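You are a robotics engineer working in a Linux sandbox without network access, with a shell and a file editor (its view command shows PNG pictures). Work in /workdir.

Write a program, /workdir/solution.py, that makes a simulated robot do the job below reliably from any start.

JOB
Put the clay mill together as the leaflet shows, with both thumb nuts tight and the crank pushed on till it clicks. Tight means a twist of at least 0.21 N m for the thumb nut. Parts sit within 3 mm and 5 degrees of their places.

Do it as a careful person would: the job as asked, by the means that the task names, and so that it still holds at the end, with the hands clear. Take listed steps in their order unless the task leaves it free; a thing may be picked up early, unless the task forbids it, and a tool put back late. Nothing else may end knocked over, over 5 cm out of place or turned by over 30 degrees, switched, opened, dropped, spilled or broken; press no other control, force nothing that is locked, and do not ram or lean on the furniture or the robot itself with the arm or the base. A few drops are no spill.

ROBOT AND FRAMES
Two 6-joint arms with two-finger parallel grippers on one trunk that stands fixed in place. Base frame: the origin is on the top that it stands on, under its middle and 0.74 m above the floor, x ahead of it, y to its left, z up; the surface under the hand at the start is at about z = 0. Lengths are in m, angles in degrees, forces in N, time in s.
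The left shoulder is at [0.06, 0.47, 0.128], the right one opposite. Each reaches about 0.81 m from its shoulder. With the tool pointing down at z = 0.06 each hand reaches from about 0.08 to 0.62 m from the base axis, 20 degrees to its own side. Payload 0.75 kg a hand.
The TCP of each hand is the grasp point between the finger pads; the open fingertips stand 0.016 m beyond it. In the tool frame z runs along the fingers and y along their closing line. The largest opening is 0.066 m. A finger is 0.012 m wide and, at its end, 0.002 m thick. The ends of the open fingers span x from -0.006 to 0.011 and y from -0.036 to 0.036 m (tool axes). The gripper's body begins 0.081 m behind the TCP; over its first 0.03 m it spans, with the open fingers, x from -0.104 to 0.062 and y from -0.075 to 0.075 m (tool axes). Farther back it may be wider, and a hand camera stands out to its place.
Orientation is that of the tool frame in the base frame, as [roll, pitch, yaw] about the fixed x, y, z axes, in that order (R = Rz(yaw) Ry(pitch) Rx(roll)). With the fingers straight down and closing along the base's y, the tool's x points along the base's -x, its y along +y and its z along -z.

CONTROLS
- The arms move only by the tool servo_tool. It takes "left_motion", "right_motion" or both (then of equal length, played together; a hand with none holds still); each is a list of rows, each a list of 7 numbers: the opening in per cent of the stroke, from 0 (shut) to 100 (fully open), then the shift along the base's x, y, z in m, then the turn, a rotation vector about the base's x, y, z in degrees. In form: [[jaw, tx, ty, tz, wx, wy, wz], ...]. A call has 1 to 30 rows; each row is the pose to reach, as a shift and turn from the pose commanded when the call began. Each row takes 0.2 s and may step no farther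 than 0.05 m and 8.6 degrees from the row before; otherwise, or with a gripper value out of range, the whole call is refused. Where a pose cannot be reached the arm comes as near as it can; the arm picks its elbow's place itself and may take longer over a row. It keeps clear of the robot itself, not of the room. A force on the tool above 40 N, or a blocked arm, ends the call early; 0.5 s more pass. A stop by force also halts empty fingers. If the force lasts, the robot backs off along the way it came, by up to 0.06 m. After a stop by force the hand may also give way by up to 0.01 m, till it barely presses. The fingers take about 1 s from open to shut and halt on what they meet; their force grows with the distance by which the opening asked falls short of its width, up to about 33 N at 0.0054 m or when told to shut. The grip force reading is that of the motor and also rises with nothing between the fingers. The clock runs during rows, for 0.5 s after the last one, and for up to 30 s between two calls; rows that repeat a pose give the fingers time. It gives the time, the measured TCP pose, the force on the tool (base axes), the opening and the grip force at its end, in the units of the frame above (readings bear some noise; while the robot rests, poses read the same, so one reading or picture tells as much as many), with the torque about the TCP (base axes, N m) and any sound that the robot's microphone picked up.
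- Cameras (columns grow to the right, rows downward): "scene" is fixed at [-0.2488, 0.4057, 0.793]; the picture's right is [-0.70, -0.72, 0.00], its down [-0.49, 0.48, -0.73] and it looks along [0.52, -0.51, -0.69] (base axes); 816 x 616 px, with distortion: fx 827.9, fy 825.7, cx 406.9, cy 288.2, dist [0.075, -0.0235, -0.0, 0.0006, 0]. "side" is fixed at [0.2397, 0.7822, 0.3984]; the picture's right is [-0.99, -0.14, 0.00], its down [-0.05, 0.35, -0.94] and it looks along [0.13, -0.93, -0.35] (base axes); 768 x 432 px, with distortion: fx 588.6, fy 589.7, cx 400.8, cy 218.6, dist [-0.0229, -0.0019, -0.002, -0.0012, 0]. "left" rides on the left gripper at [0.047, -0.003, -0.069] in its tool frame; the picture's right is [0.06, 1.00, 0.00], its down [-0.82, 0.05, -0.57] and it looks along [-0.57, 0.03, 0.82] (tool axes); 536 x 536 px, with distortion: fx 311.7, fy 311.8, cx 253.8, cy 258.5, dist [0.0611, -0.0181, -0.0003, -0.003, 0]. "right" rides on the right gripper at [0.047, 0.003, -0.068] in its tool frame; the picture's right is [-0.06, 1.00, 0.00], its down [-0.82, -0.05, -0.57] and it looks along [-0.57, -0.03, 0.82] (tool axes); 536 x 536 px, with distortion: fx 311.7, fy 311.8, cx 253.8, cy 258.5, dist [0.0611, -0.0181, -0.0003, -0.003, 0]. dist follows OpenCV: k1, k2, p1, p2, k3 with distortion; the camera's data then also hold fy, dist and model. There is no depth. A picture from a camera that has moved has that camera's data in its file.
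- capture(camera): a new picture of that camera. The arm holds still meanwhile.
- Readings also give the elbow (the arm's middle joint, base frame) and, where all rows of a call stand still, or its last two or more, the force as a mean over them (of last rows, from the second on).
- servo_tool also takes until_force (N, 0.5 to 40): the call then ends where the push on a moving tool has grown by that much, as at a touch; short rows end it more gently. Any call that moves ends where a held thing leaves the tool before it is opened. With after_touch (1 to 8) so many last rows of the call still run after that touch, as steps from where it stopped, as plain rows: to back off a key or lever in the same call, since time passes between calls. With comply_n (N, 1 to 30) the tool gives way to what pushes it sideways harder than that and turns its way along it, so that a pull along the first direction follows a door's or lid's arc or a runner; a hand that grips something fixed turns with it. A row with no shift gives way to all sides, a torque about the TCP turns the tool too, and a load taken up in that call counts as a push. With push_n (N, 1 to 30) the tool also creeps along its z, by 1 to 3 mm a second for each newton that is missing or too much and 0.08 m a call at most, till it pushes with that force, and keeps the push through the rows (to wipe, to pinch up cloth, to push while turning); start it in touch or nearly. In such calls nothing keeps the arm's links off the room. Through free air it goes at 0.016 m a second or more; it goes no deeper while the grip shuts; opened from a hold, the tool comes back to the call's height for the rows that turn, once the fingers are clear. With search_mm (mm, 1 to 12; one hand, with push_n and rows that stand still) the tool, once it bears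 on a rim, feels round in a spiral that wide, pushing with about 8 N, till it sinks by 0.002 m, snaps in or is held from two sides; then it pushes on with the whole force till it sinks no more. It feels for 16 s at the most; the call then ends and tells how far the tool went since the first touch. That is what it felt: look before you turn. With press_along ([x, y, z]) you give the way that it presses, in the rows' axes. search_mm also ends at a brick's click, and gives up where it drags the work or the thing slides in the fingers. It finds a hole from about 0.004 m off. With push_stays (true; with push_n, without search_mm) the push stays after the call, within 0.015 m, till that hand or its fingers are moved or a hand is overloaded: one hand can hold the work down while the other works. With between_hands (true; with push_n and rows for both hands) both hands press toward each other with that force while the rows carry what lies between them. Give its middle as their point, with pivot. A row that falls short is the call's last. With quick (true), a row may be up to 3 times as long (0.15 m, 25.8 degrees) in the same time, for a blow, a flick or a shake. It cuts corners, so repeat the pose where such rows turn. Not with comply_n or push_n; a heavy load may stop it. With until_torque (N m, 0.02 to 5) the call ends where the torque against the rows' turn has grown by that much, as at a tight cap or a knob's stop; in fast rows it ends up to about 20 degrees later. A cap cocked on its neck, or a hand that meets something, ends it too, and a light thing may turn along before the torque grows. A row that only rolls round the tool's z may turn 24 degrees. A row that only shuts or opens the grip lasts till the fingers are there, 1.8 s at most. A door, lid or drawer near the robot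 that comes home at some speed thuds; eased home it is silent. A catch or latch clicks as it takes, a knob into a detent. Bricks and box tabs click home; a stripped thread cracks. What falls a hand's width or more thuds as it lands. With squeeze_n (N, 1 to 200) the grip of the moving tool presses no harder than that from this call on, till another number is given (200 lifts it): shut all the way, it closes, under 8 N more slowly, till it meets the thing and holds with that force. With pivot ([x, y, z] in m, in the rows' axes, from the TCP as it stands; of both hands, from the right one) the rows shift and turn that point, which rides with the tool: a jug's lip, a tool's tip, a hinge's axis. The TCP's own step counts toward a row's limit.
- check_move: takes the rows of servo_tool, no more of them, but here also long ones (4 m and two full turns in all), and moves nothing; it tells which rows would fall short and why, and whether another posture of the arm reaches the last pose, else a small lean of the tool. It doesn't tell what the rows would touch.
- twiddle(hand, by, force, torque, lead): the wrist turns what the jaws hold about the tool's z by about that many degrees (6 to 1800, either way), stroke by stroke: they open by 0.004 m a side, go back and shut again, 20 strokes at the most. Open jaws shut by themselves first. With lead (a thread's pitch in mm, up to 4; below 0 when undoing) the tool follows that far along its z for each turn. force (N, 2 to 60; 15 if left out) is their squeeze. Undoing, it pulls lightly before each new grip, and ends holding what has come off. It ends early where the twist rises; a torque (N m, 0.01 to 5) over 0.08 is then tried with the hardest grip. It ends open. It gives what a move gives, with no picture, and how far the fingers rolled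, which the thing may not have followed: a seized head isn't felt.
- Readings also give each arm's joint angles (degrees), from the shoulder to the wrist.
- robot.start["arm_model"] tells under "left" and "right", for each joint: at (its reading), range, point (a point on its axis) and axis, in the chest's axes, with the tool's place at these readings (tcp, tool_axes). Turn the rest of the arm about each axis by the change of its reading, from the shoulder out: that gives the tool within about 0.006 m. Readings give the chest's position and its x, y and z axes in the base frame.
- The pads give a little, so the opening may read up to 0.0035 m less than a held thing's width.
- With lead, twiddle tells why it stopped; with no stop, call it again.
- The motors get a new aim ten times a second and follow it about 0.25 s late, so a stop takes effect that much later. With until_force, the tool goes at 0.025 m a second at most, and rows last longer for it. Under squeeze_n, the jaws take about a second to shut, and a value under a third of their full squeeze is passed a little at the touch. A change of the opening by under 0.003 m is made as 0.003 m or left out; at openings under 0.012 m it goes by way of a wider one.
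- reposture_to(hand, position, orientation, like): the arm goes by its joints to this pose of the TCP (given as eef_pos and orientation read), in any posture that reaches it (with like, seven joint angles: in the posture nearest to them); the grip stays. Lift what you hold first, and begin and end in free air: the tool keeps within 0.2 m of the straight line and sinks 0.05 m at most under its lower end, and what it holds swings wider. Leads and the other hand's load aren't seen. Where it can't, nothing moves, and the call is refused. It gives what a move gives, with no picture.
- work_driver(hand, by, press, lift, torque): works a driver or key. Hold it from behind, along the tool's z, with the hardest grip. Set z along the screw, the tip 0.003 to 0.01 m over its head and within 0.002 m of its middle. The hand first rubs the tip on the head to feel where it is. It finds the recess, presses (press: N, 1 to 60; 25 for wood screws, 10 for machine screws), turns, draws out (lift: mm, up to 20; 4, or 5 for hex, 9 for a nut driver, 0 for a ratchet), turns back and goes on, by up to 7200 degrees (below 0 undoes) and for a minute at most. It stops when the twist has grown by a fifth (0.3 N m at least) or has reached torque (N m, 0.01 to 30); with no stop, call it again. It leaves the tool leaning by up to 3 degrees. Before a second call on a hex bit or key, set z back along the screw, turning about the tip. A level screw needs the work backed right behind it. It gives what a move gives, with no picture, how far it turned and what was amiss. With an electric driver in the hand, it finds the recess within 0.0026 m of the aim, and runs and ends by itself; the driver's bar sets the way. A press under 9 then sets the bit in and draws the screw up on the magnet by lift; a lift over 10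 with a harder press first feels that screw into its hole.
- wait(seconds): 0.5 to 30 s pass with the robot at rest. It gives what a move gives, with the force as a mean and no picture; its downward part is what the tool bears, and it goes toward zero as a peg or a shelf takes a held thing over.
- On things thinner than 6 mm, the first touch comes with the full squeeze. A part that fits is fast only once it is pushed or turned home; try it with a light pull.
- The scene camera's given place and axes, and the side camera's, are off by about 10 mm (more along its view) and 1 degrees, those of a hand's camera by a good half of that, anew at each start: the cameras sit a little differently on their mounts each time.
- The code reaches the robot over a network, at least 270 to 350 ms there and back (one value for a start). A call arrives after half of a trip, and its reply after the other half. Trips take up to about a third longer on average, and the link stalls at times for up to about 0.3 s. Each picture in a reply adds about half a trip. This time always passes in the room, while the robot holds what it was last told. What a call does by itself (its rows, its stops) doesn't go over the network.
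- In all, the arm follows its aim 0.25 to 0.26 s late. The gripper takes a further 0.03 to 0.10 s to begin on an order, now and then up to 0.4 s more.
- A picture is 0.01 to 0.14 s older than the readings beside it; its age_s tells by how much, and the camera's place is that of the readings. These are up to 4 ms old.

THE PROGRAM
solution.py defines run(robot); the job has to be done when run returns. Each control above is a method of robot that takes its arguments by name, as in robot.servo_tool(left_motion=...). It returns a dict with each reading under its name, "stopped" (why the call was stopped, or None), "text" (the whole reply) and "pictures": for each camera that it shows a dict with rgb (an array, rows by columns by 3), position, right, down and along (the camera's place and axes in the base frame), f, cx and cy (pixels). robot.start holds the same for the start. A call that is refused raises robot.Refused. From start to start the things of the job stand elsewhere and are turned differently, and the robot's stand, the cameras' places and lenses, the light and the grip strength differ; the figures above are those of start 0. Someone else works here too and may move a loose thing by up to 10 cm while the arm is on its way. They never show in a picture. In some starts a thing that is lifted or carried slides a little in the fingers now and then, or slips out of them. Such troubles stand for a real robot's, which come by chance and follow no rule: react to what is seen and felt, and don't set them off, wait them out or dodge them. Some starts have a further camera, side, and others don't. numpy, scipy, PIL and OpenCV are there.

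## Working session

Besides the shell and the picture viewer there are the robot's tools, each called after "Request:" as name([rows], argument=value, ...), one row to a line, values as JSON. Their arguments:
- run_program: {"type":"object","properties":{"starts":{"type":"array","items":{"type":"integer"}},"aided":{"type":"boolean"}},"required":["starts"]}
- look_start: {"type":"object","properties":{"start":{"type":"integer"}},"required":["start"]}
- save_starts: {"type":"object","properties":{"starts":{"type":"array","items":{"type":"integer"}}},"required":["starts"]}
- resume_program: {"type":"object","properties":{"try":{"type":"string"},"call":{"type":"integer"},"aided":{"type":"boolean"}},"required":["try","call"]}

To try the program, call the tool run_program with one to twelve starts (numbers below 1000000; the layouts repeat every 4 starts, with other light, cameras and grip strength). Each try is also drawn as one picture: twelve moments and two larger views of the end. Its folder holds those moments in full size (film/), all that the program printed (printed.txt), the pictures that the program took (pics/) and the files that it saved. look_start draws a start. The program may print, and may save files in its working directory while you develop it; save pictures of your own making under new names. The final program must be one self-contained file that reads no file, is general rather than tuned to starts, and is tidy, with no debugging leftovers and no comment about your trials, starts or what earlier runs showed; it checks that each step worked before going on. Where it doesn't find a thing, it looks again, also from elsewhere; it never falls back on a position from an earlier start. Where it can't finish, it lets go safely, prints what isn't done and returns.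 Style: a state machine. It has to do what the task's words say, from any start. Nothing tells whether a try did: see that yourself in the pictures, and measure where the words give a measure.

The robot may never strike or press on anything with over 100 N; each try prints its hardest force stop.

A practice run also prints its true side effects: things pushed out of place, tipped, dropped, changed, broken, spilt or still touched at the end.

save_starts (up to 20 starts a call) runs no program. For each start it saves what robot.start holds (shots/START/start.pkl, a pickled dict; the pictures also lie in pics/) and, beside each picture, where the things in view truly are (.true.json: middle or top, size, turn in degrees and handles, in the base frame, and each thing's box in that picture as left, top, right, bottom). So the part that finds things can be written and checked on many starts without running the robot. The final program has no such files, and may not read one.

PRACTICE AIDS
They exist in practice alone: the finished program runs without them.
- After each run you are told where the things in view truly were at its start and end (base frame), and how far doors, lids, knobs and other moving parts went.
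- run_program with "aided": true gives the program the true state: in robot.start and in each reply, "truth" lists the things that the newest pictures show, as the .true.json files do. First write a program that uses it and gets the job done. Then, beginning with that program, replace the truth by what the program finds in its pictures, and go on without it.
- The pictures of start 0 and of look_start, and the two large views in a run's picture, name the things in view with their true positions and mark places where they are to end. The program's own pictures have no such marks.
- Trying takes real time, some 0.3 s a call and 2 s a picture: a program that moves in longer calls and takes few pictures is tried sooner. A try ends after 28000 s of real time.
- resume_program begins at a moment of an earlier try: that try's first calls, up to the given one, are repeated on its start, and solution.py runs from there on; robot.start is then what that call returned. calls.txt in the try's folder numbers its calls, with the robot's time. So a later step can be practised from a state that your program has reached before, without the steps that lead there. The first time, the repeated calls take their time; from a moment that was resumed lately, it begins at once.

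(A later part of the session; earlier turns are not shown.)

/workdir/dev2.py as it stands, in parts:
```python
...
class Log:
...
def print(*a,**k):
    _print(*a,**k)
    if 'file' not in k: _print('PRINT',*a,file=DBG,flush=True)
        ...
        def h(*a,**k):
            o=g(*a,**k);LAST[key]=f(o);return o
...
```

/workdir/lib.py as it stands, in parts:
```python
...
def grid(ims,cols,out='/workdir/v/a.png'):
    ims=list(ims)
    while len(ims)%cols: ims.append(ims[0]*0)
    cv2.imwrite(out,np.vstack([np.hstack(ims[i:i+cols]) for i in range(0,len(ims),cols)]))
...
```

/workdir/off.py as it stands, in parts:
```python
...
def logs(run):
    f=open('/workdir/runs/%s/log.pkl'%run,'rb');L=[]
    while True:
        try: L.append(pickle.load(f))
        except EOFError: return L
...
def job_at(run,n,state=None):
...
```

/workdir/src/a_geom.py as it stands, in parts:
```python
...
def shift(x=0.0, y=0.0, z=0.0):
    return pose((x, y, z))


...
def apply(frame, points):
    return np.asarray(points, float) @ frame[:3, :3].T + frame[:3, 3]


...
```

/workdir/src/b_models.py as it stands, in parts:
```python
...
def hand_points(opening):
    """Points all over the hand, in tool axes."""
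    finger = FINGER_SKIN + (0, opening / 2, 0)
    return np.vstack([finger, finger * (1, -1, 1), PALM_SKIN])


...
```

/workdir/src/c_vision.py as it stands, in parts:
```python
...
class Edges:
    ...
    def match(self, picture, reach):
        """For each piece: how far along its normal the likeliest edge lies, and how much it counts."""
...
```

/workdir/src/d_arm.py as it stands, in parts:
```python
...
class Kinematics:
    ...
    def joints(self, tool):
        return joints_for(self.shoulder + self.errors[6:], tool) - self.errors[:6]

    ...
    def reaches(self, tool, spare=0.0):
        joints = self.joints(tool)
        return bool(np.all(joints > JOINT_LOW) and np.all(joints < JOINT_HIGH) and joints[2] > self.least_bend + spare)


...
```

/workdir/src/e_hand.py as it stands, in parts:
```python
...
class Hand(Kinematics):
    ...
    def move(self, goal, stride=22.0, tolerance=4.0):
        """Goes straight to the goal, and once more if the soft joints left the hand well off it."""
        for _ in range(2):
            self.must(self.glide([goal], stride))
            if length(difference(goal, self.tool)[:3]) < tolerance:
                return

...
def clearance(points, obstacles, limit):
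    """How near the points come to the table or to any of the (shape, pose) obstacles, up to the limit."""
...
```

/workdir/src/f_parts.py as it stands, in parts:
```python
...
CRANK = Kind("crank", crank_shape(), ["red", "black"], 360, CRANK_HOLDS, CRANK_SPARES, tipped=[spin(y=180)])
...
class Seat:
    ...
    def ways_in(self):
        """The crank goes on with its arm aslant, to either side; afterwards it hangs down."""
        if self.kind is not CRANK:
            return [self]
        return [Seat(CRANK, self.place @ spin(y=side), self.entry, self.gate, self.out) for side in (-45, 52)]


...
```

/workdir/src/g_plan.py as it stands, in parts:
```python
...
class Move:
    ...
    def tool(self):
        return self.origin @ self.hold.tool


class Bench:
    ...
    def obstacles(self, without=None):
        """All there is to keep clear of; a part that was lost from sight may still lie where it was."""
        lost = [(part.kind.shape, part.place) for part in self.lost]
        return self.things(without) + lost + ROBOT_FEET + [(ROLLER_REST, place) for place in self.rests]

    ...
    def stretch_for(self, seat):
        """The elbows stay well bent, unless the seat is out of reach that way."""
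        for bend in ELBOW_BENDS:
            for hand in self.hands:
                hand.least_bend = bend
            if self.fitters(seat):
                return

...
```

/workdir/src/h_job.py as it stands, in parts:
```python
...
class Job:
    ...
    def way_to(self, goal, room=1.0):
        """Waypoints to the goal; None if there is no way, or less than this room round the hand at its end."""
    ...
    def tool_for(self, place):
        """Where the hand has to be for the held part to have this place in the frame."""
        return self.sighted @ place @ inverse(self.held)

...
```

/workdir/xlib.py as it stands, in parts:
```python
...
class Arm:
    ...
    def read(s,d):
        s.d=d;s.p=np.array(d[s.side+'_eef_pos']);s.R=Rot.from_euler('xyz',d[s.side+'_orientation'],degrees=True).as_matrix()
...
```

View /workdir/v/a.png

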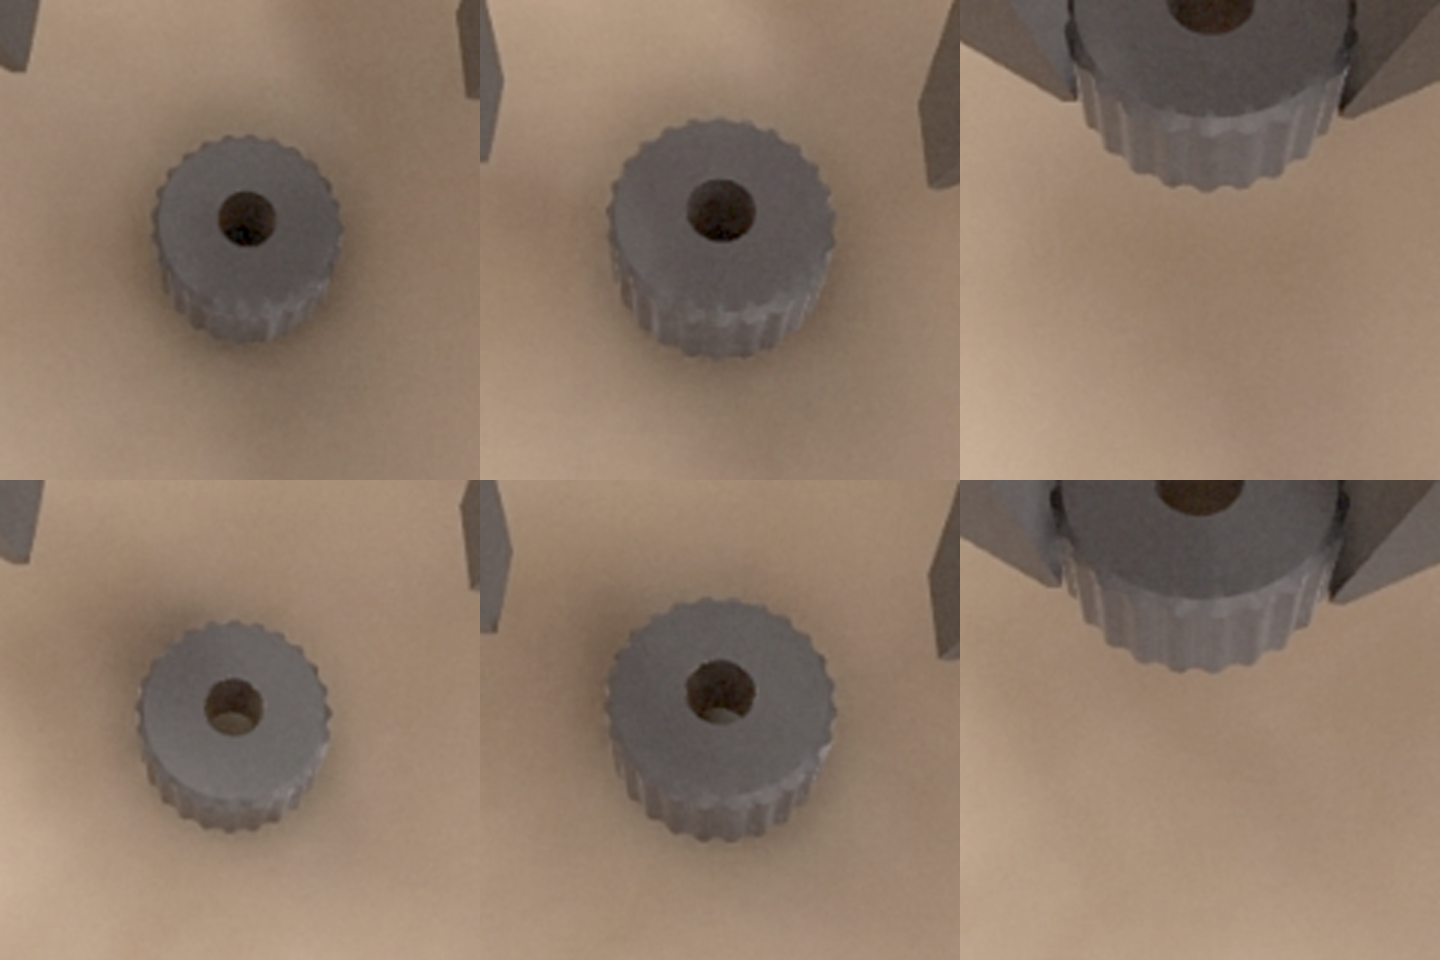

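```bash
cd /workdir && cat > n3.py <<'E'
import glob,re,sys
for f in sorted(glob.glob('runs/0[12]*/debug.txt')):
    if f<'runs/017': continue
    L=open(f).read().split('\n');out=[];st=''
    for i,l in enumerate(L):
        if l[:1].isupper() and 'n=' in l: st=l
        if st.startswith('INSERT') and 'nut' in st and re.match(r'  roll \d',l):
            z=re.search(r'\[([^\]]*)\]',l).group(1).split()[2]
            fd=re.search(r'-> (\S+)',L[i-1]);
            out.append('%s/%s%s'%(fd and fd.group(1),z,' X' if L[i+1].startswith('  roll -') else ''))
    print(f[5:-10],' | '.join(out[:10]))
E
python n3.py
```

```text
017_start20 
017_start21 6.31/4.95 | 6.85/5.72
017_start22 7.18/5.16 | 6.59/5.14
017_start23 6.61/5.19 | 6.41/4.75
017_start24 6.55/4.82 | 7.34/5.83
017_start25 7.66/6.43 | 7.25/5.7
017_start26 6.65/4.72 | 6.47/5.03
017_start27 10.68/9.67 | 6.88/6.79 X | 6.61/4.87
020_start101 
020_start104 
020_start110 
020_start111 
020_start118 
020_start124 
020_start125 
020_start128 
020_start129 
020_start134 
020_start137 
020_start20 
021_start111 6.5/4.86 | 7.68/6.16
021_start125 6.39/4.98 | 7.26/5.93
021_start134 6.96/5.33 | 6.88/5.55
021_start20 5.97/4.56 | 7.22/5.57
021_start21 6.68/5.21 | 6.84/5.2
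021_start26 6.66/5.35 | 8.41/8.08 X | 5.61/4.11
021_start28 
021_start29 7.86/7.69 X | 6.66/5. | 7.36/5.93
021_start30 8.5/6.82 | 6.8/5.5
021_start31 6.85/5.47 | 6.75/5.1
021_start32 7.04/5.33 | 7.48/5.59
021_start33 6.65/5.22 | 6.59/5.23
022_start111 
022_start134 5.71/4.8 | 7.25/6.05
022_start28 6.13/4.79 | 7.99/6.41
022_start34 2.49/-0.56 X | 6.05/-0.09 X | 8.59/-0.23 X | 3.2/-0.94 X | 7.99/-0.95 X | 8.29/-0.74 X | 7.82/-0.45 X | 5.71/7.98 X | 8.08/-0.89 X | 4.82/-0.82 X
022_start35 
022_start36 6.51/5. | 7.33/5.39
022_start37 6.59/5.02 | 7.13/5.49
022_start38 7.01/5.07 | 6.39/4.77
022_start39 
022_start40 3.93/2.67 | 7.72/6.26
022_start41 6.39/4.89 | 4.05/0.03 X | 4.2/0.35 X | 9.24/9.54 X | 8.67/0.24 X | 8.46/8.53 X | 8.69/0.09 X | 5.72/8.79 X | 6.07/8.76 X | 8.52/-0.01 X
022_start42 
```

```bash
cd /workdir && for s in 111 35 42 36 39; do echo == $s; grep -v '!!check' runs/022_start$s/debug.txt | grep -n -A14 -B6 'DEV DROP' | grep -A14 -B6 'PRINT Setback at .*roller.*dev drop' | cut -c1-200 | head -30; done
```

```text
== 111
62-GRASP n=234 t=573 drive roller right
63-  there 278_right [ 246.74 -312.94   26.  ] 0.98 support 0.36
64-  hold 287_right 0.63 0.5 open 35.5 [ 0.1  -0.26 -0.2   0.57  0.18  0.37]
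65-CARRY n=245 t=603 drive roller right
66-   !![247 servo_tool] ['heard: thud']
67:  DEV DROP [ 250.51 -295.12  193.62]
68-PRINT Setback at drive roller, in CARRY: dev drop
69-RECOVER n=248 t=610 drive roller right
70-SURVEY n=250 t=614 drive roller right
71-  examine 4s 329_right drive ro [ 245. -312.   26.] 0 0.91 -> drive ro [ 245. -312.   26.] 0 0.74
72-CHOOSE n=285 t=668 drive roller right
73-PRINT Setback at drive roller, in CHOOSE: no hand can take it
74-RECOVER n=285 t=668 drive roller right
75-CHOOSE n=286 t=673 drive roller right
76-SURVEY n=286 t=673 drive roller right
77-  examine 6s 364_right drive ro [ 245. -312.   26.] 0 0.53 -> drive ro [ 243. -311.   18.] 1 0.75
78-CHOOSE n=319 t=723 drive roller right
79-PRINT Setback at drive roller, in CHOOSE: no hand can take it
80-RECOVER n=319 t=723 drive roller right
81-CHOOSE n=320 t=730 drive roller right
== 35
47-  again 205_right GRASP [ 248.44 -312.84   26.  ] 0.1 score 0.8
48-GRASP n=169 t=424 drive roller right
49-  there 208_right [ 247.95 -312.84   26.  ] -0.08 support 0.67
50-  hold 218_right 0.66 0.48 open 35.4 [ 1.69 -0.56  0.08 -0.04 -0.47 -0.46]
51-CARRY n=181 t=459 drive roller right
52:  DEV DROP [ 249.68 -294.59  112.76]
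53-PRINT Setback at drive roller, in CARRY: dev drop
54-RECOVER n=184 t=465 drive roller right
55-SURVEY n=186 t=469 drive roller right
56-  examine 4s 257_right drive ro [ 240. -312.   26.] 0 0.86 -> drive ro [ 239. -312.   18.] 0 0.93
57-CHOOSE n=217 t=518 drive roller right
58-PRINT Setback at drive roller, in CHOOSE: no hand can take it
59-RECOVER n=217 t=518 drive roller right
60-CHOOSE n=218 t=523 drive roller right
61-SURVEY n=218 t=523 drive roller right
62-  examine 4s 293_right drive ro [ 240. -312.   26.] 0 0.59 -> drive ro [ 240. -312.   26.] 0 0.92
63-CHOOSE n=251 t=576 drive roller right
64-PRINT Setback at drive roller, in CHOOSE: no hand can take it
65-RECOVER n=251 t=576 drive roller right
66-CHOOSE n=252 t=581 drive roller right
== 42
91-GRASP n=432 t=979 drive roller right
92-  there 486_right [ 120.11 -238.91   26.  ] 4.79 support 0.45
93-  hold 493_right 0.75 0.47 open 35.3 [ 0.24 -0.19 -2.29  0.72 -1.2  -0.81]
94-CARRY n=442 t=1005 drive roller right
95-   !![444 servo_tool] ['heard: thud']
96:  DEV DROP [ 120.24 -220.54  132.22]
97-PRINT Setback at drive roller, in CARRY: dev drop
98-RECOVER n=445 t=1012 drive roller right
99-SURVEY n=447 t=1015 drive roller right
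100-  examine 5s 533_right drive ro [ 115. -226.   18.] 2 0.65 -> drive ro [ 119. -230.   26.] 5 0.79
101-CHOOSE n=481 t=1064 drive roller right
102-PRINT Setback at drive roller, in CHOOSE: no hand can take it
103-RECOVER n=481 t=1064 drive roller right
104-CHOOSE n=482 t=1070 drive roller right
105-SURVEY n=482 t=1070 drive roller right
106-  examine 6s 568_right drive ro [ 114. -225.   18.] 2 0.39 -> drive ro [ 119. -230.   27.] 5 0.86
107-CHOOSE n=515 t=1119 drive roller right
108-PRINT Setback at drive roller, in CHOOSE: no hand can take it
109-RECOVER n=515 t=1119 drive roller right
110-CHOOSE n=516 t=1127 drive roller right
== 36
139-GRASP n=424 t=1062 top roller right
140-  there 481_right [ 287.63 -350.19   26.  ] 33.51 support 0.85
141-  hold 489_right 0.68 0.5 open 35.5 [ 0.61 -0.03 -1.81 -0.1   1.4  -0.13]
142-CARRY n=434 t=1088 top roller right
143-   !![436 servo_tool] ['heard: thud']
144:  DEV DROP [ 297.23 -336.93  212.71]
145-PRINT Setback at top roller, in CARRY: dev drop
146-RECOVER n=437 t=1096 top roller right
147-SURVEY n=439 t=1099 top roller right
148-  examine 3s 529_right top roll [ 286. -360.   26.] 138 0.78 -> top roll [ 286. -360.   26.] -41 0.85
149-CHOOSE n=473 t=1147 top roller right
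150-PRINT Setback at top roller, in CHOOSE: no hand can take it
151-RECOVER n=473 t=1147 top roller right
152-CHOOSE n=474 t=1152 top roller right
153-SURVEY n=474 t=1152 top roller right
154-  examine 3s 562_right top roll [ 286. -361.   26.] 138 0.53 -> top roll [ 285. -360.   26.] -41 0.85
155-CHOOSE n=506 t=1196 top roller right
156-PRINT Setback at top roller, in CHOOSE: no hand can take it
157-RECOVER n=506 t=1196 top roller right
158-CHOOSE n=507 t=1200 top roller right
--
== 39
117-  again 401_right GRASP [ 327.57 -302.9    26.  ] 0.29 score 0.89
118-GRASP n=352 t=885 top roller right
119-  there 405_right [ 327.46 -302.91   26.  ] 0.2 support 0.84
120-  hold 413_right 0.72 0.53 open 35.2 [ 0.14  0.48 -4.13  0.9   1.58  0.27]
121-CARRY n=363 t=915 top roller right
122:  DEV DROP [300.56 -88.72 211.5 ]
123-PRINT Setback at top roller, in CARRY: dev drop
124-RECOVER n=366 t=925 top roller right
125-SURVEY n=368 t=928 top roller right
126-PRINT Setback at top roller, in SURVEY: it isn't to be seen
127-RECOVER n=503 t=1201 top roller left
128-VERIFY n=507 t=1214 top roller right
129-  sight 0.0 0.0 frame [0. 0. 0. 0. 0. 0.]
130-  seat 563_right [0. 0. 0. 0. 0. 0.] 0.0 0.0
131-  sight 0.71 0.45 frame [ 0.36  0.22  0.29 -0.11 -0.01 -0.07]
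132-  seat 568_right [-1.27  0.4  -2.67  0.39  0.11  0.41] 0.43 0.65
133-  sight 0.53 0.49 frame [ 0.73 -0.17  1.18 -0.06 -0.17  0.15]
134-  seat 571_right [ 0.86 -0.47  1.97  0.01 -0.04 -0.41] 0.27 0.97
135-CHOOSE n=515 t=1229 top bearing (right) right
136-  chose 1.5s left [248. 342.  16.] ease 15.29 lean 0.0 yaw -12 w 27 spot [(array([140., -40.]), array([0., 0., 1.]))]
```

```bash
cd /workdir && cat > n4.py <<'E'
from off import *
ims=[]
for r,ns in (('022_start111',(329,)),('022_start35',(257,)),('022_start42',(533,)),('022_start36',(529,))):
    L=logs(r)
    fns=[l[3] for l in L if l[3]]
    for n in ns:
        k=[i for i,f in enumerate(fns) if f.startswith(str(n))][0]
        for f in fns[k-2:k+1]:
            ims.append(cv2.rotate(cv2.imread('runs/%s/pics/%s.png'%(r,f)),cv2.ROTATE_180))
    T=[t for l in L for t in l[2].get('truth',[]) if t['name']==('top roller' if '36' in r else 'drive roller')]
    print(r,T[0],T[-1])
    print([t for t in L[0][2]['truth'] if 'rest' in t['name'] or 'cradle' in t['name']], set(t['name'] for l in L for t in l[2].get('truth',[])))
grid([cv2.resize(i,None,fx=.75,fy=.75) for i in ims],3)
E
python n4.py
```

```text
022_start111 {'name': 'drive roller', 'centre': [0.246, -0.313, 0.026], 'size': [0.036, 0.036, 0.216], 'yaw': 1.0, 'tilt': 90, 'foot_top_z': [0.007, 0.045]} {'name': 'drive roller', 'centre': [0.243, -0.312, 0.026], 'size': [0.036, 0.036, 0.216], 'yaw': 1.0, 'tilt': 90, 'foot_top_z': [0.003, 0.048]}
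[{'name': 'roller rest', 'centre': [0.286, -0.302, 0.014], 'size': [0.11, 0.14, 0.027], 'yaw': -89.0, 'tilt': 0, 'foot_top_z': [0.0, 0.027]}] {'minute hand', 'top bearing', 'top roller', 'feed guide', 'thumb nut', 'crank', 'brass bearing', 'pegged bear', 'header sign', 'pegged star', 'roller rest', 'bridge bar', 'drive roller', 'leaflet', 'middle bearing', 'pegged heart'}
022_start35 {'name': 'drive roller', 'centre': [0.246, -0.313, 0.026], 'size': [0.036, 0.036, 0.216], 'yaw': 1.0, 'tilt': 90, 'foot_top_z': [0.007, 0.045]} {'name': 'drive roller', 'centre': [0.238, -0.312, 0.026], 'size': [0.036, 0.036, 0.216], 'yaw': 1.0, 'tilt': 90, 'foot_top_z': [0.006, 0.046]}
[{'name': 'roller rest', 'centre': [0.286, -0.302, 0.014], 'size': [0.11, 0.14, 0.027], 'yaw': -89.0, 'tilt': 0, 'foot_top_z': [0.0, 0.027]}] {'minute hand', 'top bearing', 'top roller', 'feed guide', 'thumb nut', 'crank', 'brass bearing', 'pegged bear', 'header sign', 'pegged star', 'roller rest', 'bridge bar', 'drive roller', 'leaflet', 'middle bearing', 'pegged heart'}
022_start42 {'name': 'drive roller', 'centre': [0.119, -0.24, 0.026], 'size': [0.036, 0.036, 0.216], 'yaw': 5.0, 'tilt': 90, 'foot_top_z': [0.007, 0.045]} {'name': 'drive roller', 'centre': [0.118, -0.231, 0.026], 'size': [0.036, 0.036, 0.216], 'yaw': 5.0, 'tilt': 90, 'foot_top_z': [0.006, 0.046]}
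[] {'leaflet', 'minute hand', 'top bearing', 'top roller', 'feed guide', 'thumb nut', 'crank', 'brass bearing', 'pegged bear', 'header sign', 'roller rest', 'bridge bar', 'drive roller', 'pegged star', 'middle bearing', 'pegged heart'}
022_start36 {'name': 'top roller', 'centre': [0.286, -0.347, 0.026], 'size': [0.036, 0.036, 0.194], 'yaw': -147.0, 'tilt': 90, 'foot_top_z': [0.007, 0.045]} {'name': 'top roller', 'centre': [0.279, -0.359, 0.026], 'size': [0.036, 0.036, 0.194], 'yaw': -42.0, 'tilt': 90, 'foot_top_z': [0.004, 0.048]}
[{'name': 'roller rest', 'centre': [0.252, -0.369, 0.014], 'size': [0.11, 0.14, 0.027], 'yaw': -57.0, 'tilt': 0, 'foot_top_z': [0.0, 0.027]}] {'leaflet', 'minute hand', 'top bearing', 'top roller', 'feed guide', 'thumb nut', 'crank', 'brass bearing', 'pegged bear', 'roller rest', 'bridge bar', 'hour hand', 'drive roller', 'pegged star', 'middle bearing', 'pegged heart'}
```

View /workdir/v/a.png

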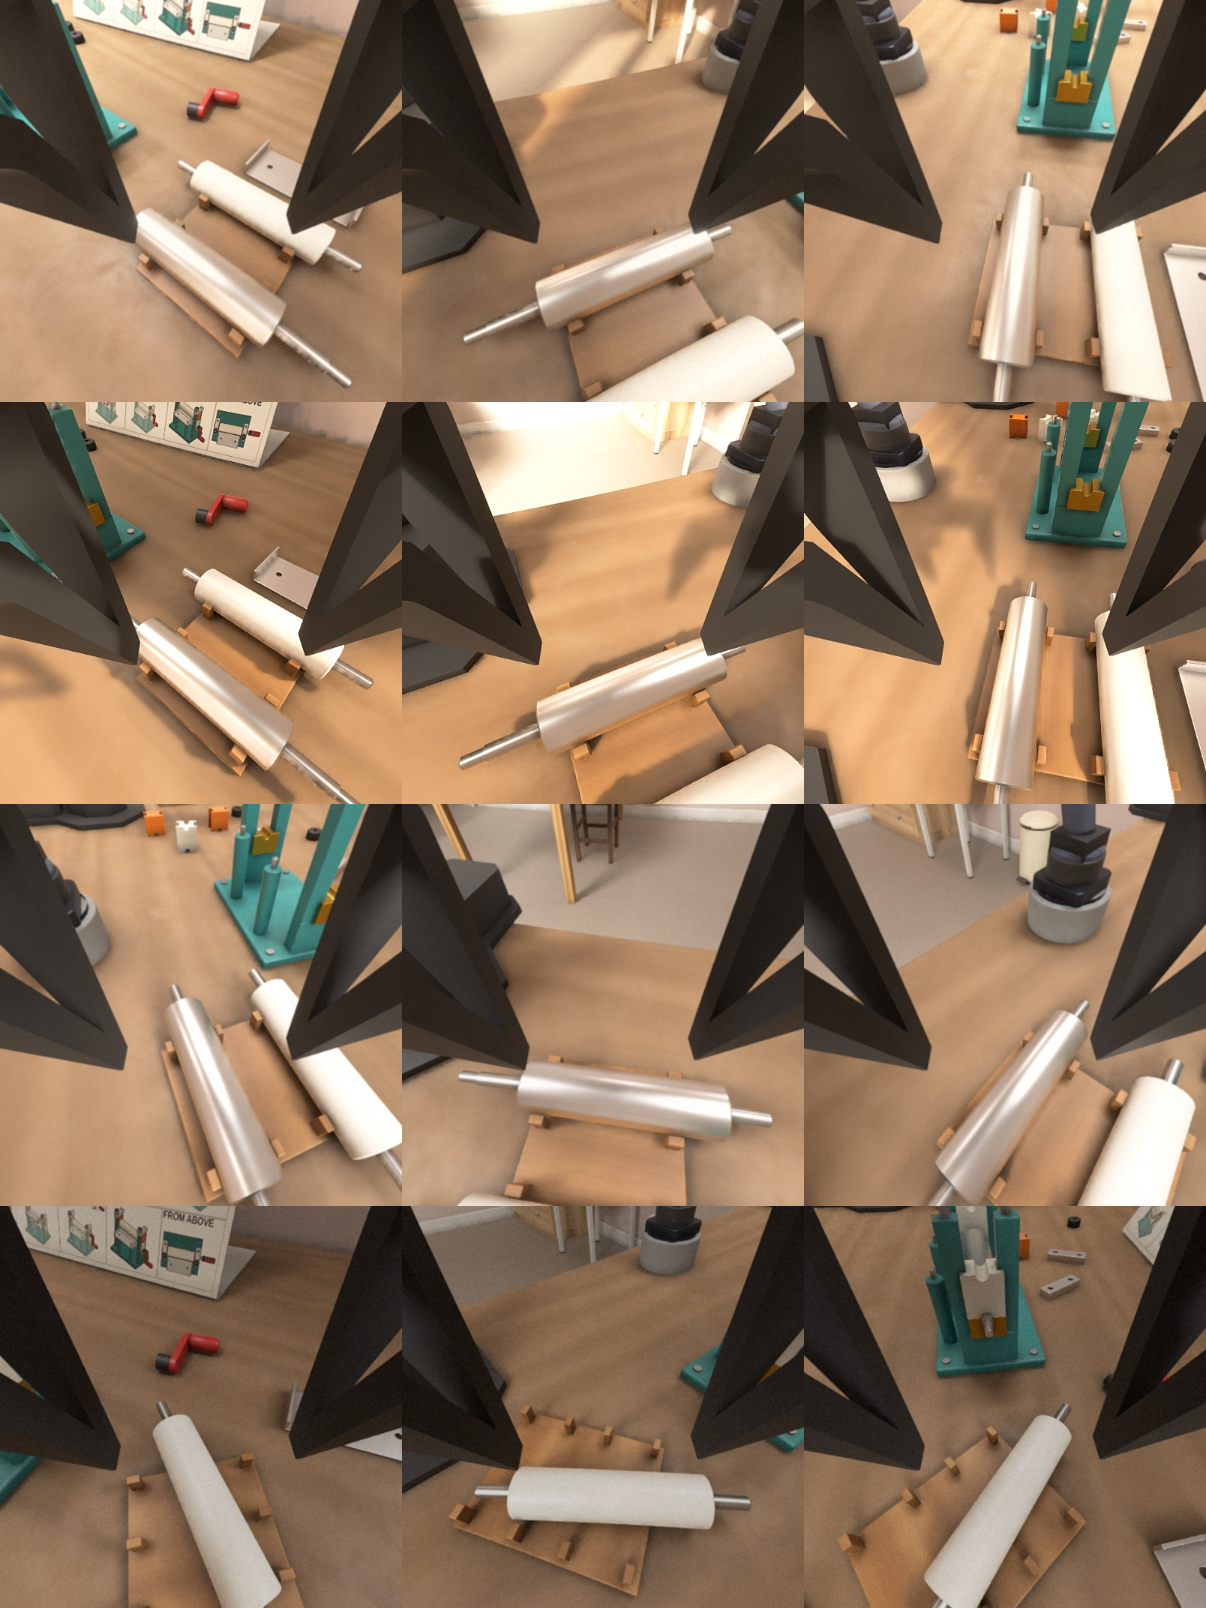

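```bash
cd /workdir && cat g11.py; export OPENBLAS_NUM_THREADS=1; timeout 500 python g11.py 2>&1 | tail -60
```

```text
from off import *
for run in sorted(os.listdir('runs')):
    if run[:3] in('015','016','017','021') and os.path.exists('runs/%s/snap.pkl'%run):
        L=logs(run);S=snaps('runs/%s/snap.pkl'%run)
        if not S: continue
        n0=S[0]['n'] if L[0][2].get('time',0)>0 else 0
        grips=0;out=[]
        for i,(n,kw,d,fn) in enumerate(L):
            if 'held thing left' in str(d.get('stopped')):
                side='left' if 'left hand' in d['stopped'] else 'right';s=[x for x in S if x['n']<=i+n0-1][-1]
                out.append((LEAFLET[s['todo'][0]].kind.name[:9],s['state'][:5],round(d[side+'_eef_pos'][2]*1000),sum(x['state']=='GRASP' and x['n']<=i+n0 for x in S)))
        if out: print(run,out)
017_start21 [('bridge ba', 'SET_D', 80, 13), ('feed guid', 'SET_D', 88, 19)]
017_start23 [('brass bea', 'GRASP', 59, 2), ('top beari', 'GRASP', 80, 10), ('top beari', 'GRASP', 83, 11)]
021_start125 [('middle be', 'SET_D', 102, 6)]
021_start134 [('brass bea', 'SET_D', 46, 3)]
021_start20 [('bridge ba', 'SET_D', 190, 15), ('bridge ba', 'GRASP', 60, 16)]
021_start21 [('brass bea', 'GRASP', 74, 4), ('brass bea', 'GRASP', 84, 5), ('middle be', 'GRASP', 88, 9), ('bridge ba', 'GRASP', 64, 21), ('bridge ba', 'GRASP', 59, 22), ('bridge ba', 'GRASP', 75, 24)]
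021_start30 [('middle be', 'GRASP', 78, 8)]
```

```bash
cd /workdir && cat > n5.py <<'E'
import glob,re,collections,numpy as np
D=collections.defaultdict(list)
for f in sorted(glob.glob('runs/02[12]*/debug.txt')):
    L=open(f).read().split('\n');st='';cur=None
    for l in L:
        if l[:1].isupper() and ' n=' in l:
            if cur is not None and cur[1]: D[cur[0]].append((max(cur[1]),len(cur[1]),l.split()[0],f[5:-10]))
            cur=None
            if l.startswith('VERIFY'): cur=(' '.join(l.split()[3:5]).replace(' right','').replace(' left',''),[])
        elif cur is not None and l.startswith('  seat'): cur[1].append(float(l.split()[-2]))
for k,v in D.items():
    v.sort();print(k,len(v),'median',v[len(v)//2][0],v[:7])
E
python n5.py; grep -v '!!check' runs/022_start36/debug.txt | tail -42 | cut -c1-220
```

```text
brass bearing 48 median 0.8 [(0.56, 1, 'CHOOSE', '022_start40'), (0.59, 1, 'CHOOSE', '022_start34'), (0.6, 1, 'CHOOSE', '022_start40'), (0.69, 1, 'CHOOSE', '022_start42'), (0.71, 1, 'CHOOSE', '021_start32'), (0.72, 1, 'CHOOSE', '022_start38'), (0.73, 1, 'CHOOSE', '021_start33')]
drive roller 32 median 0.77 [(0.0, 3, 'FINISH', '022_start111'), (0.0, 3, 'FINISH', '022_start35'), (0.0, 3, 'RECOVER', '022_start111'), (0.0, 3, 'RECOVER', '022_start111'), (0.0, 3, 'RECOVER', '022_start111'), (0.0, 3, 'RECOVER', '022_start35'), (0.0, 3, 'RECOVER', '022_start35')]
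middle bearing 42 median 0.81 [(0.73, 1, 'CHOOSE', '022_start40'), (0.76, 1, 'CHOOSE', '021_start125'), (0.76, 1, 'CHOOSE', '022_start38'), (0.77, 1, 'CHOOSE', '021_start20'), (0.77, 1, 'CHOOSE', '021_start21'), (0.77, 1, 'CHOOSE', '022_start28'), (0.78, 1, 'CHOOSE', '021_start111')]
top roller 21 median 0.79 [(0.35, 3, 'RECOVER', '022_start36'), (0.39, 3, 'CHOOSE', '022_start36'), (0.43, 3, 'CHOOSE', '022_start39'), (0.65, 1, 'CHOOSE', '021_start111'), (0.66, 1, 'CHOOSE', '021_start20'), (0.76, 1, 'CHOOSE', '022_start40'), (0.78, 1, 'CHOOSE', '021_start21')]
top bearing 38 median 0.97 [(0.88, 1, 'CHOOSE', '022_start40'), (0.89, 1, 'CHOOSE', '021_start20'), (0.92, 1, 'CHOOSE', '022_start28'), (0.93, 1, 'CHOOSE', '021_start111'), (0.93, 1, 'CHOOSE', '021_start29'), (0.93, 1, 'CHOOSE', '022_start41'), (0.94, 1, 'CHOOSE', '021_start33')]
bridge bar 38 median 0.93 [(0.82, 1, 'CHOOSE', '022_start41'), (0.83, 1, 'CHOOSE', '021_start30'), (0.83, 1, 'CHOOSE', '022_start36'), (0.83, 1, 'CHOOSE', '022_start37'), (0.84, 1, 'CHOOSE', '021_start31'), (0.85, 1, 'CHOOSE', '022_start36'), (0.86, 1, 'CHOOSE', '021_start26')]
thumb nut 36 median 0.85 [(0.0, 3, 'FINISH', '022_start41'), (0.78, 1, 'CHOOSE', '022_start134'), (0.8, 1, 'CHOOSE', '021_start20'), (0.8, 1, 'CHOOSE', '021_start31'), (0.81, 1, 'CHOOSE', '021_start134'), (0.81, 1, 'CHOOSE', '022_start36'), (0.82, 1, 'CHOOSE', '021_start125')]
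feed guide 16 median 0.78 [(0.73, 1, 'CHOOSE', '022_start134'), (0.74, 1, 'CHOOSE', '021_start30'), (0.75, 1, 'CHOOSE', '021_start33'), (0.75, 1, 'CHOOSE', '022_start36'), (0.77, 1, 'CHOOSE', '021_start29'), (0.77, 1, 'CHOOSE', '022_start37'), (0.77, 1, 'CHOOSE', '022_start40')]
crank 30 median 0.86 [(0.49, 3, 'CLICK', '021_start20'), (0.58, 1, 'CLICK', '021_start29'), (0.69, 1, 'CLICK', '021_start21'), (0.76, 1, 'CLICK', '021_start33'), (0.78, 1, 'CHOOSE', '021_start32'), (0.79, 1, 'CHOOSE', '022_start28'), (0.81, 1, 'CHOOSE', '022_start37')]
  hold 1894_right 0.65 0.29 open 2.1 [-0.17 -0.07  0.47  0.56 -0.05  0.15]
CARRY n=1814 t=4140 feed guide right
  hold 1899_right 0.76 0.29 open 2.1 [-0.23 -0.06  0.59  0.38 -0.21 -0.03]
  sight 0.81 0.22 frame [-0.72  1.81 -0.08 -0.05 -0.03 -0.  ] off [-21.85  -2.43  32.28   0.48   0.34   0.26]
INSERT n=1820 t=4156 feed guide right
  hold 1901_right 0.75 0.29 open 2.1 [-0.25 -0.08  0.56  0.4  -0.26 -0.  ]
  sight 0.82 0.2 frame [-0.44  1.79 -0.14 -0.03 -0.03 -0.01] off [-19.59  -0.49  19.51   0.17  -0.25  -0.44]
  lined [0. 0. 0.] [-0.97 -0.18  9.86 -0.64 -0.02  0.38] [-0.4 -0.1 -2.5]
  feed to 3.8 -> 3.33 n 1827 [-0.54 -0.29  3.33 -0.18  0.2   0.19] F [0.  0.1 1.6]
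  feed to 0.3 -> 2.36 n 1833 [-0.68  0.39  2.35 -0.08 -0.09  0.54] F [-2.4 -3.4 12.6]
  hold 1915_right 0.74 0.3 open 2.1 [-0.41  0.02 -0.29 -0.49 -0.22  0.14]
  sight 0.77 0.11 frame [-0.57  1.62 -0.2   0.01 -0.03 -0.09] off [-0.43  0.45  3.18  0.71 -0.    0.8 ]
RELEASE n=1834 t=4196 feed guide right
VERIFY n=1837 t=4203 feed guide right
  sight 0.86 0.14 frame [-0.76  1.89  0.6  -0.05  0.51 -0.36]
  seat 1919_right [-0.28 -0.84  2.25  0.35 -0.67  0.72] 0.75 0.56
CHOOSE n=1838 t=4203 crank right
  chose 0.2s right [ 441. -276.   10.] ease 36.32 lean 0.0 yaw 7 w 8 spot []
APPROACH n=1839 t=4203 crank right
  again 1926_right GRASP [ 440.7  -273.63   10.  ] 6.54 score 0.49
GRASP n=1845 t=4217 crank right
  there 1928_right [ 440.65 -273.68   10.  ] 6.47 support 0.88
  hold 1935_right 0.95 0.59 open 6.7 [-0.15  0.01  0.73 -0.21  0.21  0.07]
CARRY n=1854 t=4238 crank right
PRINT Traceback (most recent call last):
  File "solution.py", line 2283, in run
    else: Job(R).run()
          ~~~~~~~~~~^^
  File "solution.py", line 1547, in run
    state = getattr(self, state.name.lower())()
  File "solution.py", line 2232, in g
    say('%s n=%d t=%.0f %s %s'%(state.name,R.n,R.t,self.todo[0].name if self.todo else '',self.hand.side));return f(self)
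                                                                                                                  ~^^^^^^
  File "solution.py", line 1844, in carry
    self.go(self.tool_for(gate))
    ~~~~~~~^^^^^^^^^^^^^^^^^^^^^
  File "solution.py", line 2262, in dropping
    share,tilt=DROPS[key].pop(0);h=j.hand;w=j.way_to(goal);tools=[t for a,b in zip([h.tool]+w,w) for t in between(a,b,22,6)]
                                                                                   ~~~~~~~~^~
TypeError: can only concatenate list (not "NoneType") to list

PRINT calls 1854 time 4237.6 cpu 319
```

```bash
cd /workdir && cat > n6.py <<'E'
from off import *
J=job_at('022_start36',1854,'CARRY');seat=J.move.seat;h=J.hand;J.sighted=J.bench.frame
J.bench.stretch_for(seat)
goal=J.tool_for(shift(*seat.gate)@seat.place)
print(h.tool[:3,3],h.joints(h.tool),goal[:3,3],h.joints(goal),h.reaches(goal),[p.kind.name for p in J.bench.loose],[r[:3,3] for r in J.bench.rests])
pts=np.vstack([hand_points(h.opening),apply(J.held,CRANK.skin)])
print(clearance(apply(goal,pts),J.bench.obstacles(),50),J.way_to(goal) is not None)
print([ (s.place[:3,:3].round(1)) for s in seat.ways_in()],J.move.hold is CRANK.holds[0])
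E
python n6.py; grep -n "DEV\|PRINT" runs/022_start36/debug.txt | cut -c1-150;  grep -n "examine" runs/022_start36/debug.txt | cut -c1-150
```

```text
[ 442.38 -263.1    74.69] [27.77 19.89 92.36  1.05 69.84 22.4 ] [ 313.04 -273.92   61.79] [ 26.02  26.85  96.11  19.24 100.03  22.06] True [] [array([ 222.73, -392.28,   26.  ]), array([ 287.63, -350.19,   26.  ])]
8.42979479937533 True
[array([[ 1.,  0., -0.],
       [ 0.,  1.,  0.],
       [ 0.,  0.,  1.]]), array([[-0.1,  0. ,  1. ],
       [ 0. ,  1. ,  0. ],
       [-1. ,  0. , -0.1]])] True
146:  DEV DROP [ 297.23 -336.93  212.71]
147:PRINT Setback at top roller, in CARRY: dev drop
162:PRINT Setback at top roller, in CHOOSE: no hand can take it
178:PRINT Setback at top roller, in CHOOSE: no hand can take it
194:PRINT Setback at top roller, in CHOOSE: no hand can take it
211:PRINT Setback at top roller, in CHOOSE: no hand can take it
225:PRINT Setback at top roller, in SURVEY: it isn't to be seen
234:PRINT Setback at top roller, in VERIFY: it isn't in its seat
247:PRINT Setback at top roller, in SURVEY: it isn't to be seen
299:PRINT Setback at top bearing (left), in APPROACH: it doesn't lie where it was seen
398:  DEV DROP [353.79 128.77 155.97]
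399:PRINT Setback at thumb nut (right), in SET_DOWN: dev drop
555:  DEV DROP [ 410.22 -401.39  218.57]
556:PRINT Setback at feed guide, in CARRY: dev drop
600:PRINT Traceback (most recent call last):
617:PRINT calls 1854 time 4237.6 cpu 319
160:  examine 3s 529_right top roll [ 286. -360.   26.] 138 0.78 -> top roll [ 286. -360.   26.] -41 0.85
176:  examine 3s 562_right top roll [ 286. -361.   26.] 138 0.53 -> top roll [ 285. -360.   26.] -41 0.85
192:  examine 3s 596_right top roll [ 286. -361.   26.] 138 0.32 -> top roll [ 285. -360.   26.] -41 0.85
209:  examine 3s 704_right top roll [ 286. -361.   26.] 138 0.19 -> top roll [ 285. -360.   26.] -41 0.84
308:  examine 4s 1153_right top bear [ 88. -77.  16.] 91 0.95 -> top bear [ 87. -76.  16.] 91 0.94
412:  examine 1s 1428_left thumb nu [341. 122.  14.] -53 0.86 UP[0. 1. 0.] -> thumb nu [341. 121.  14.] 126 0.76 UP[0. 1. 0.]
569:  examine 1s 1880_right feed gui [ 416. -463.    9.] 3 0.90 -> feed gui [ 416. -463.    9.] 3 0.85
```

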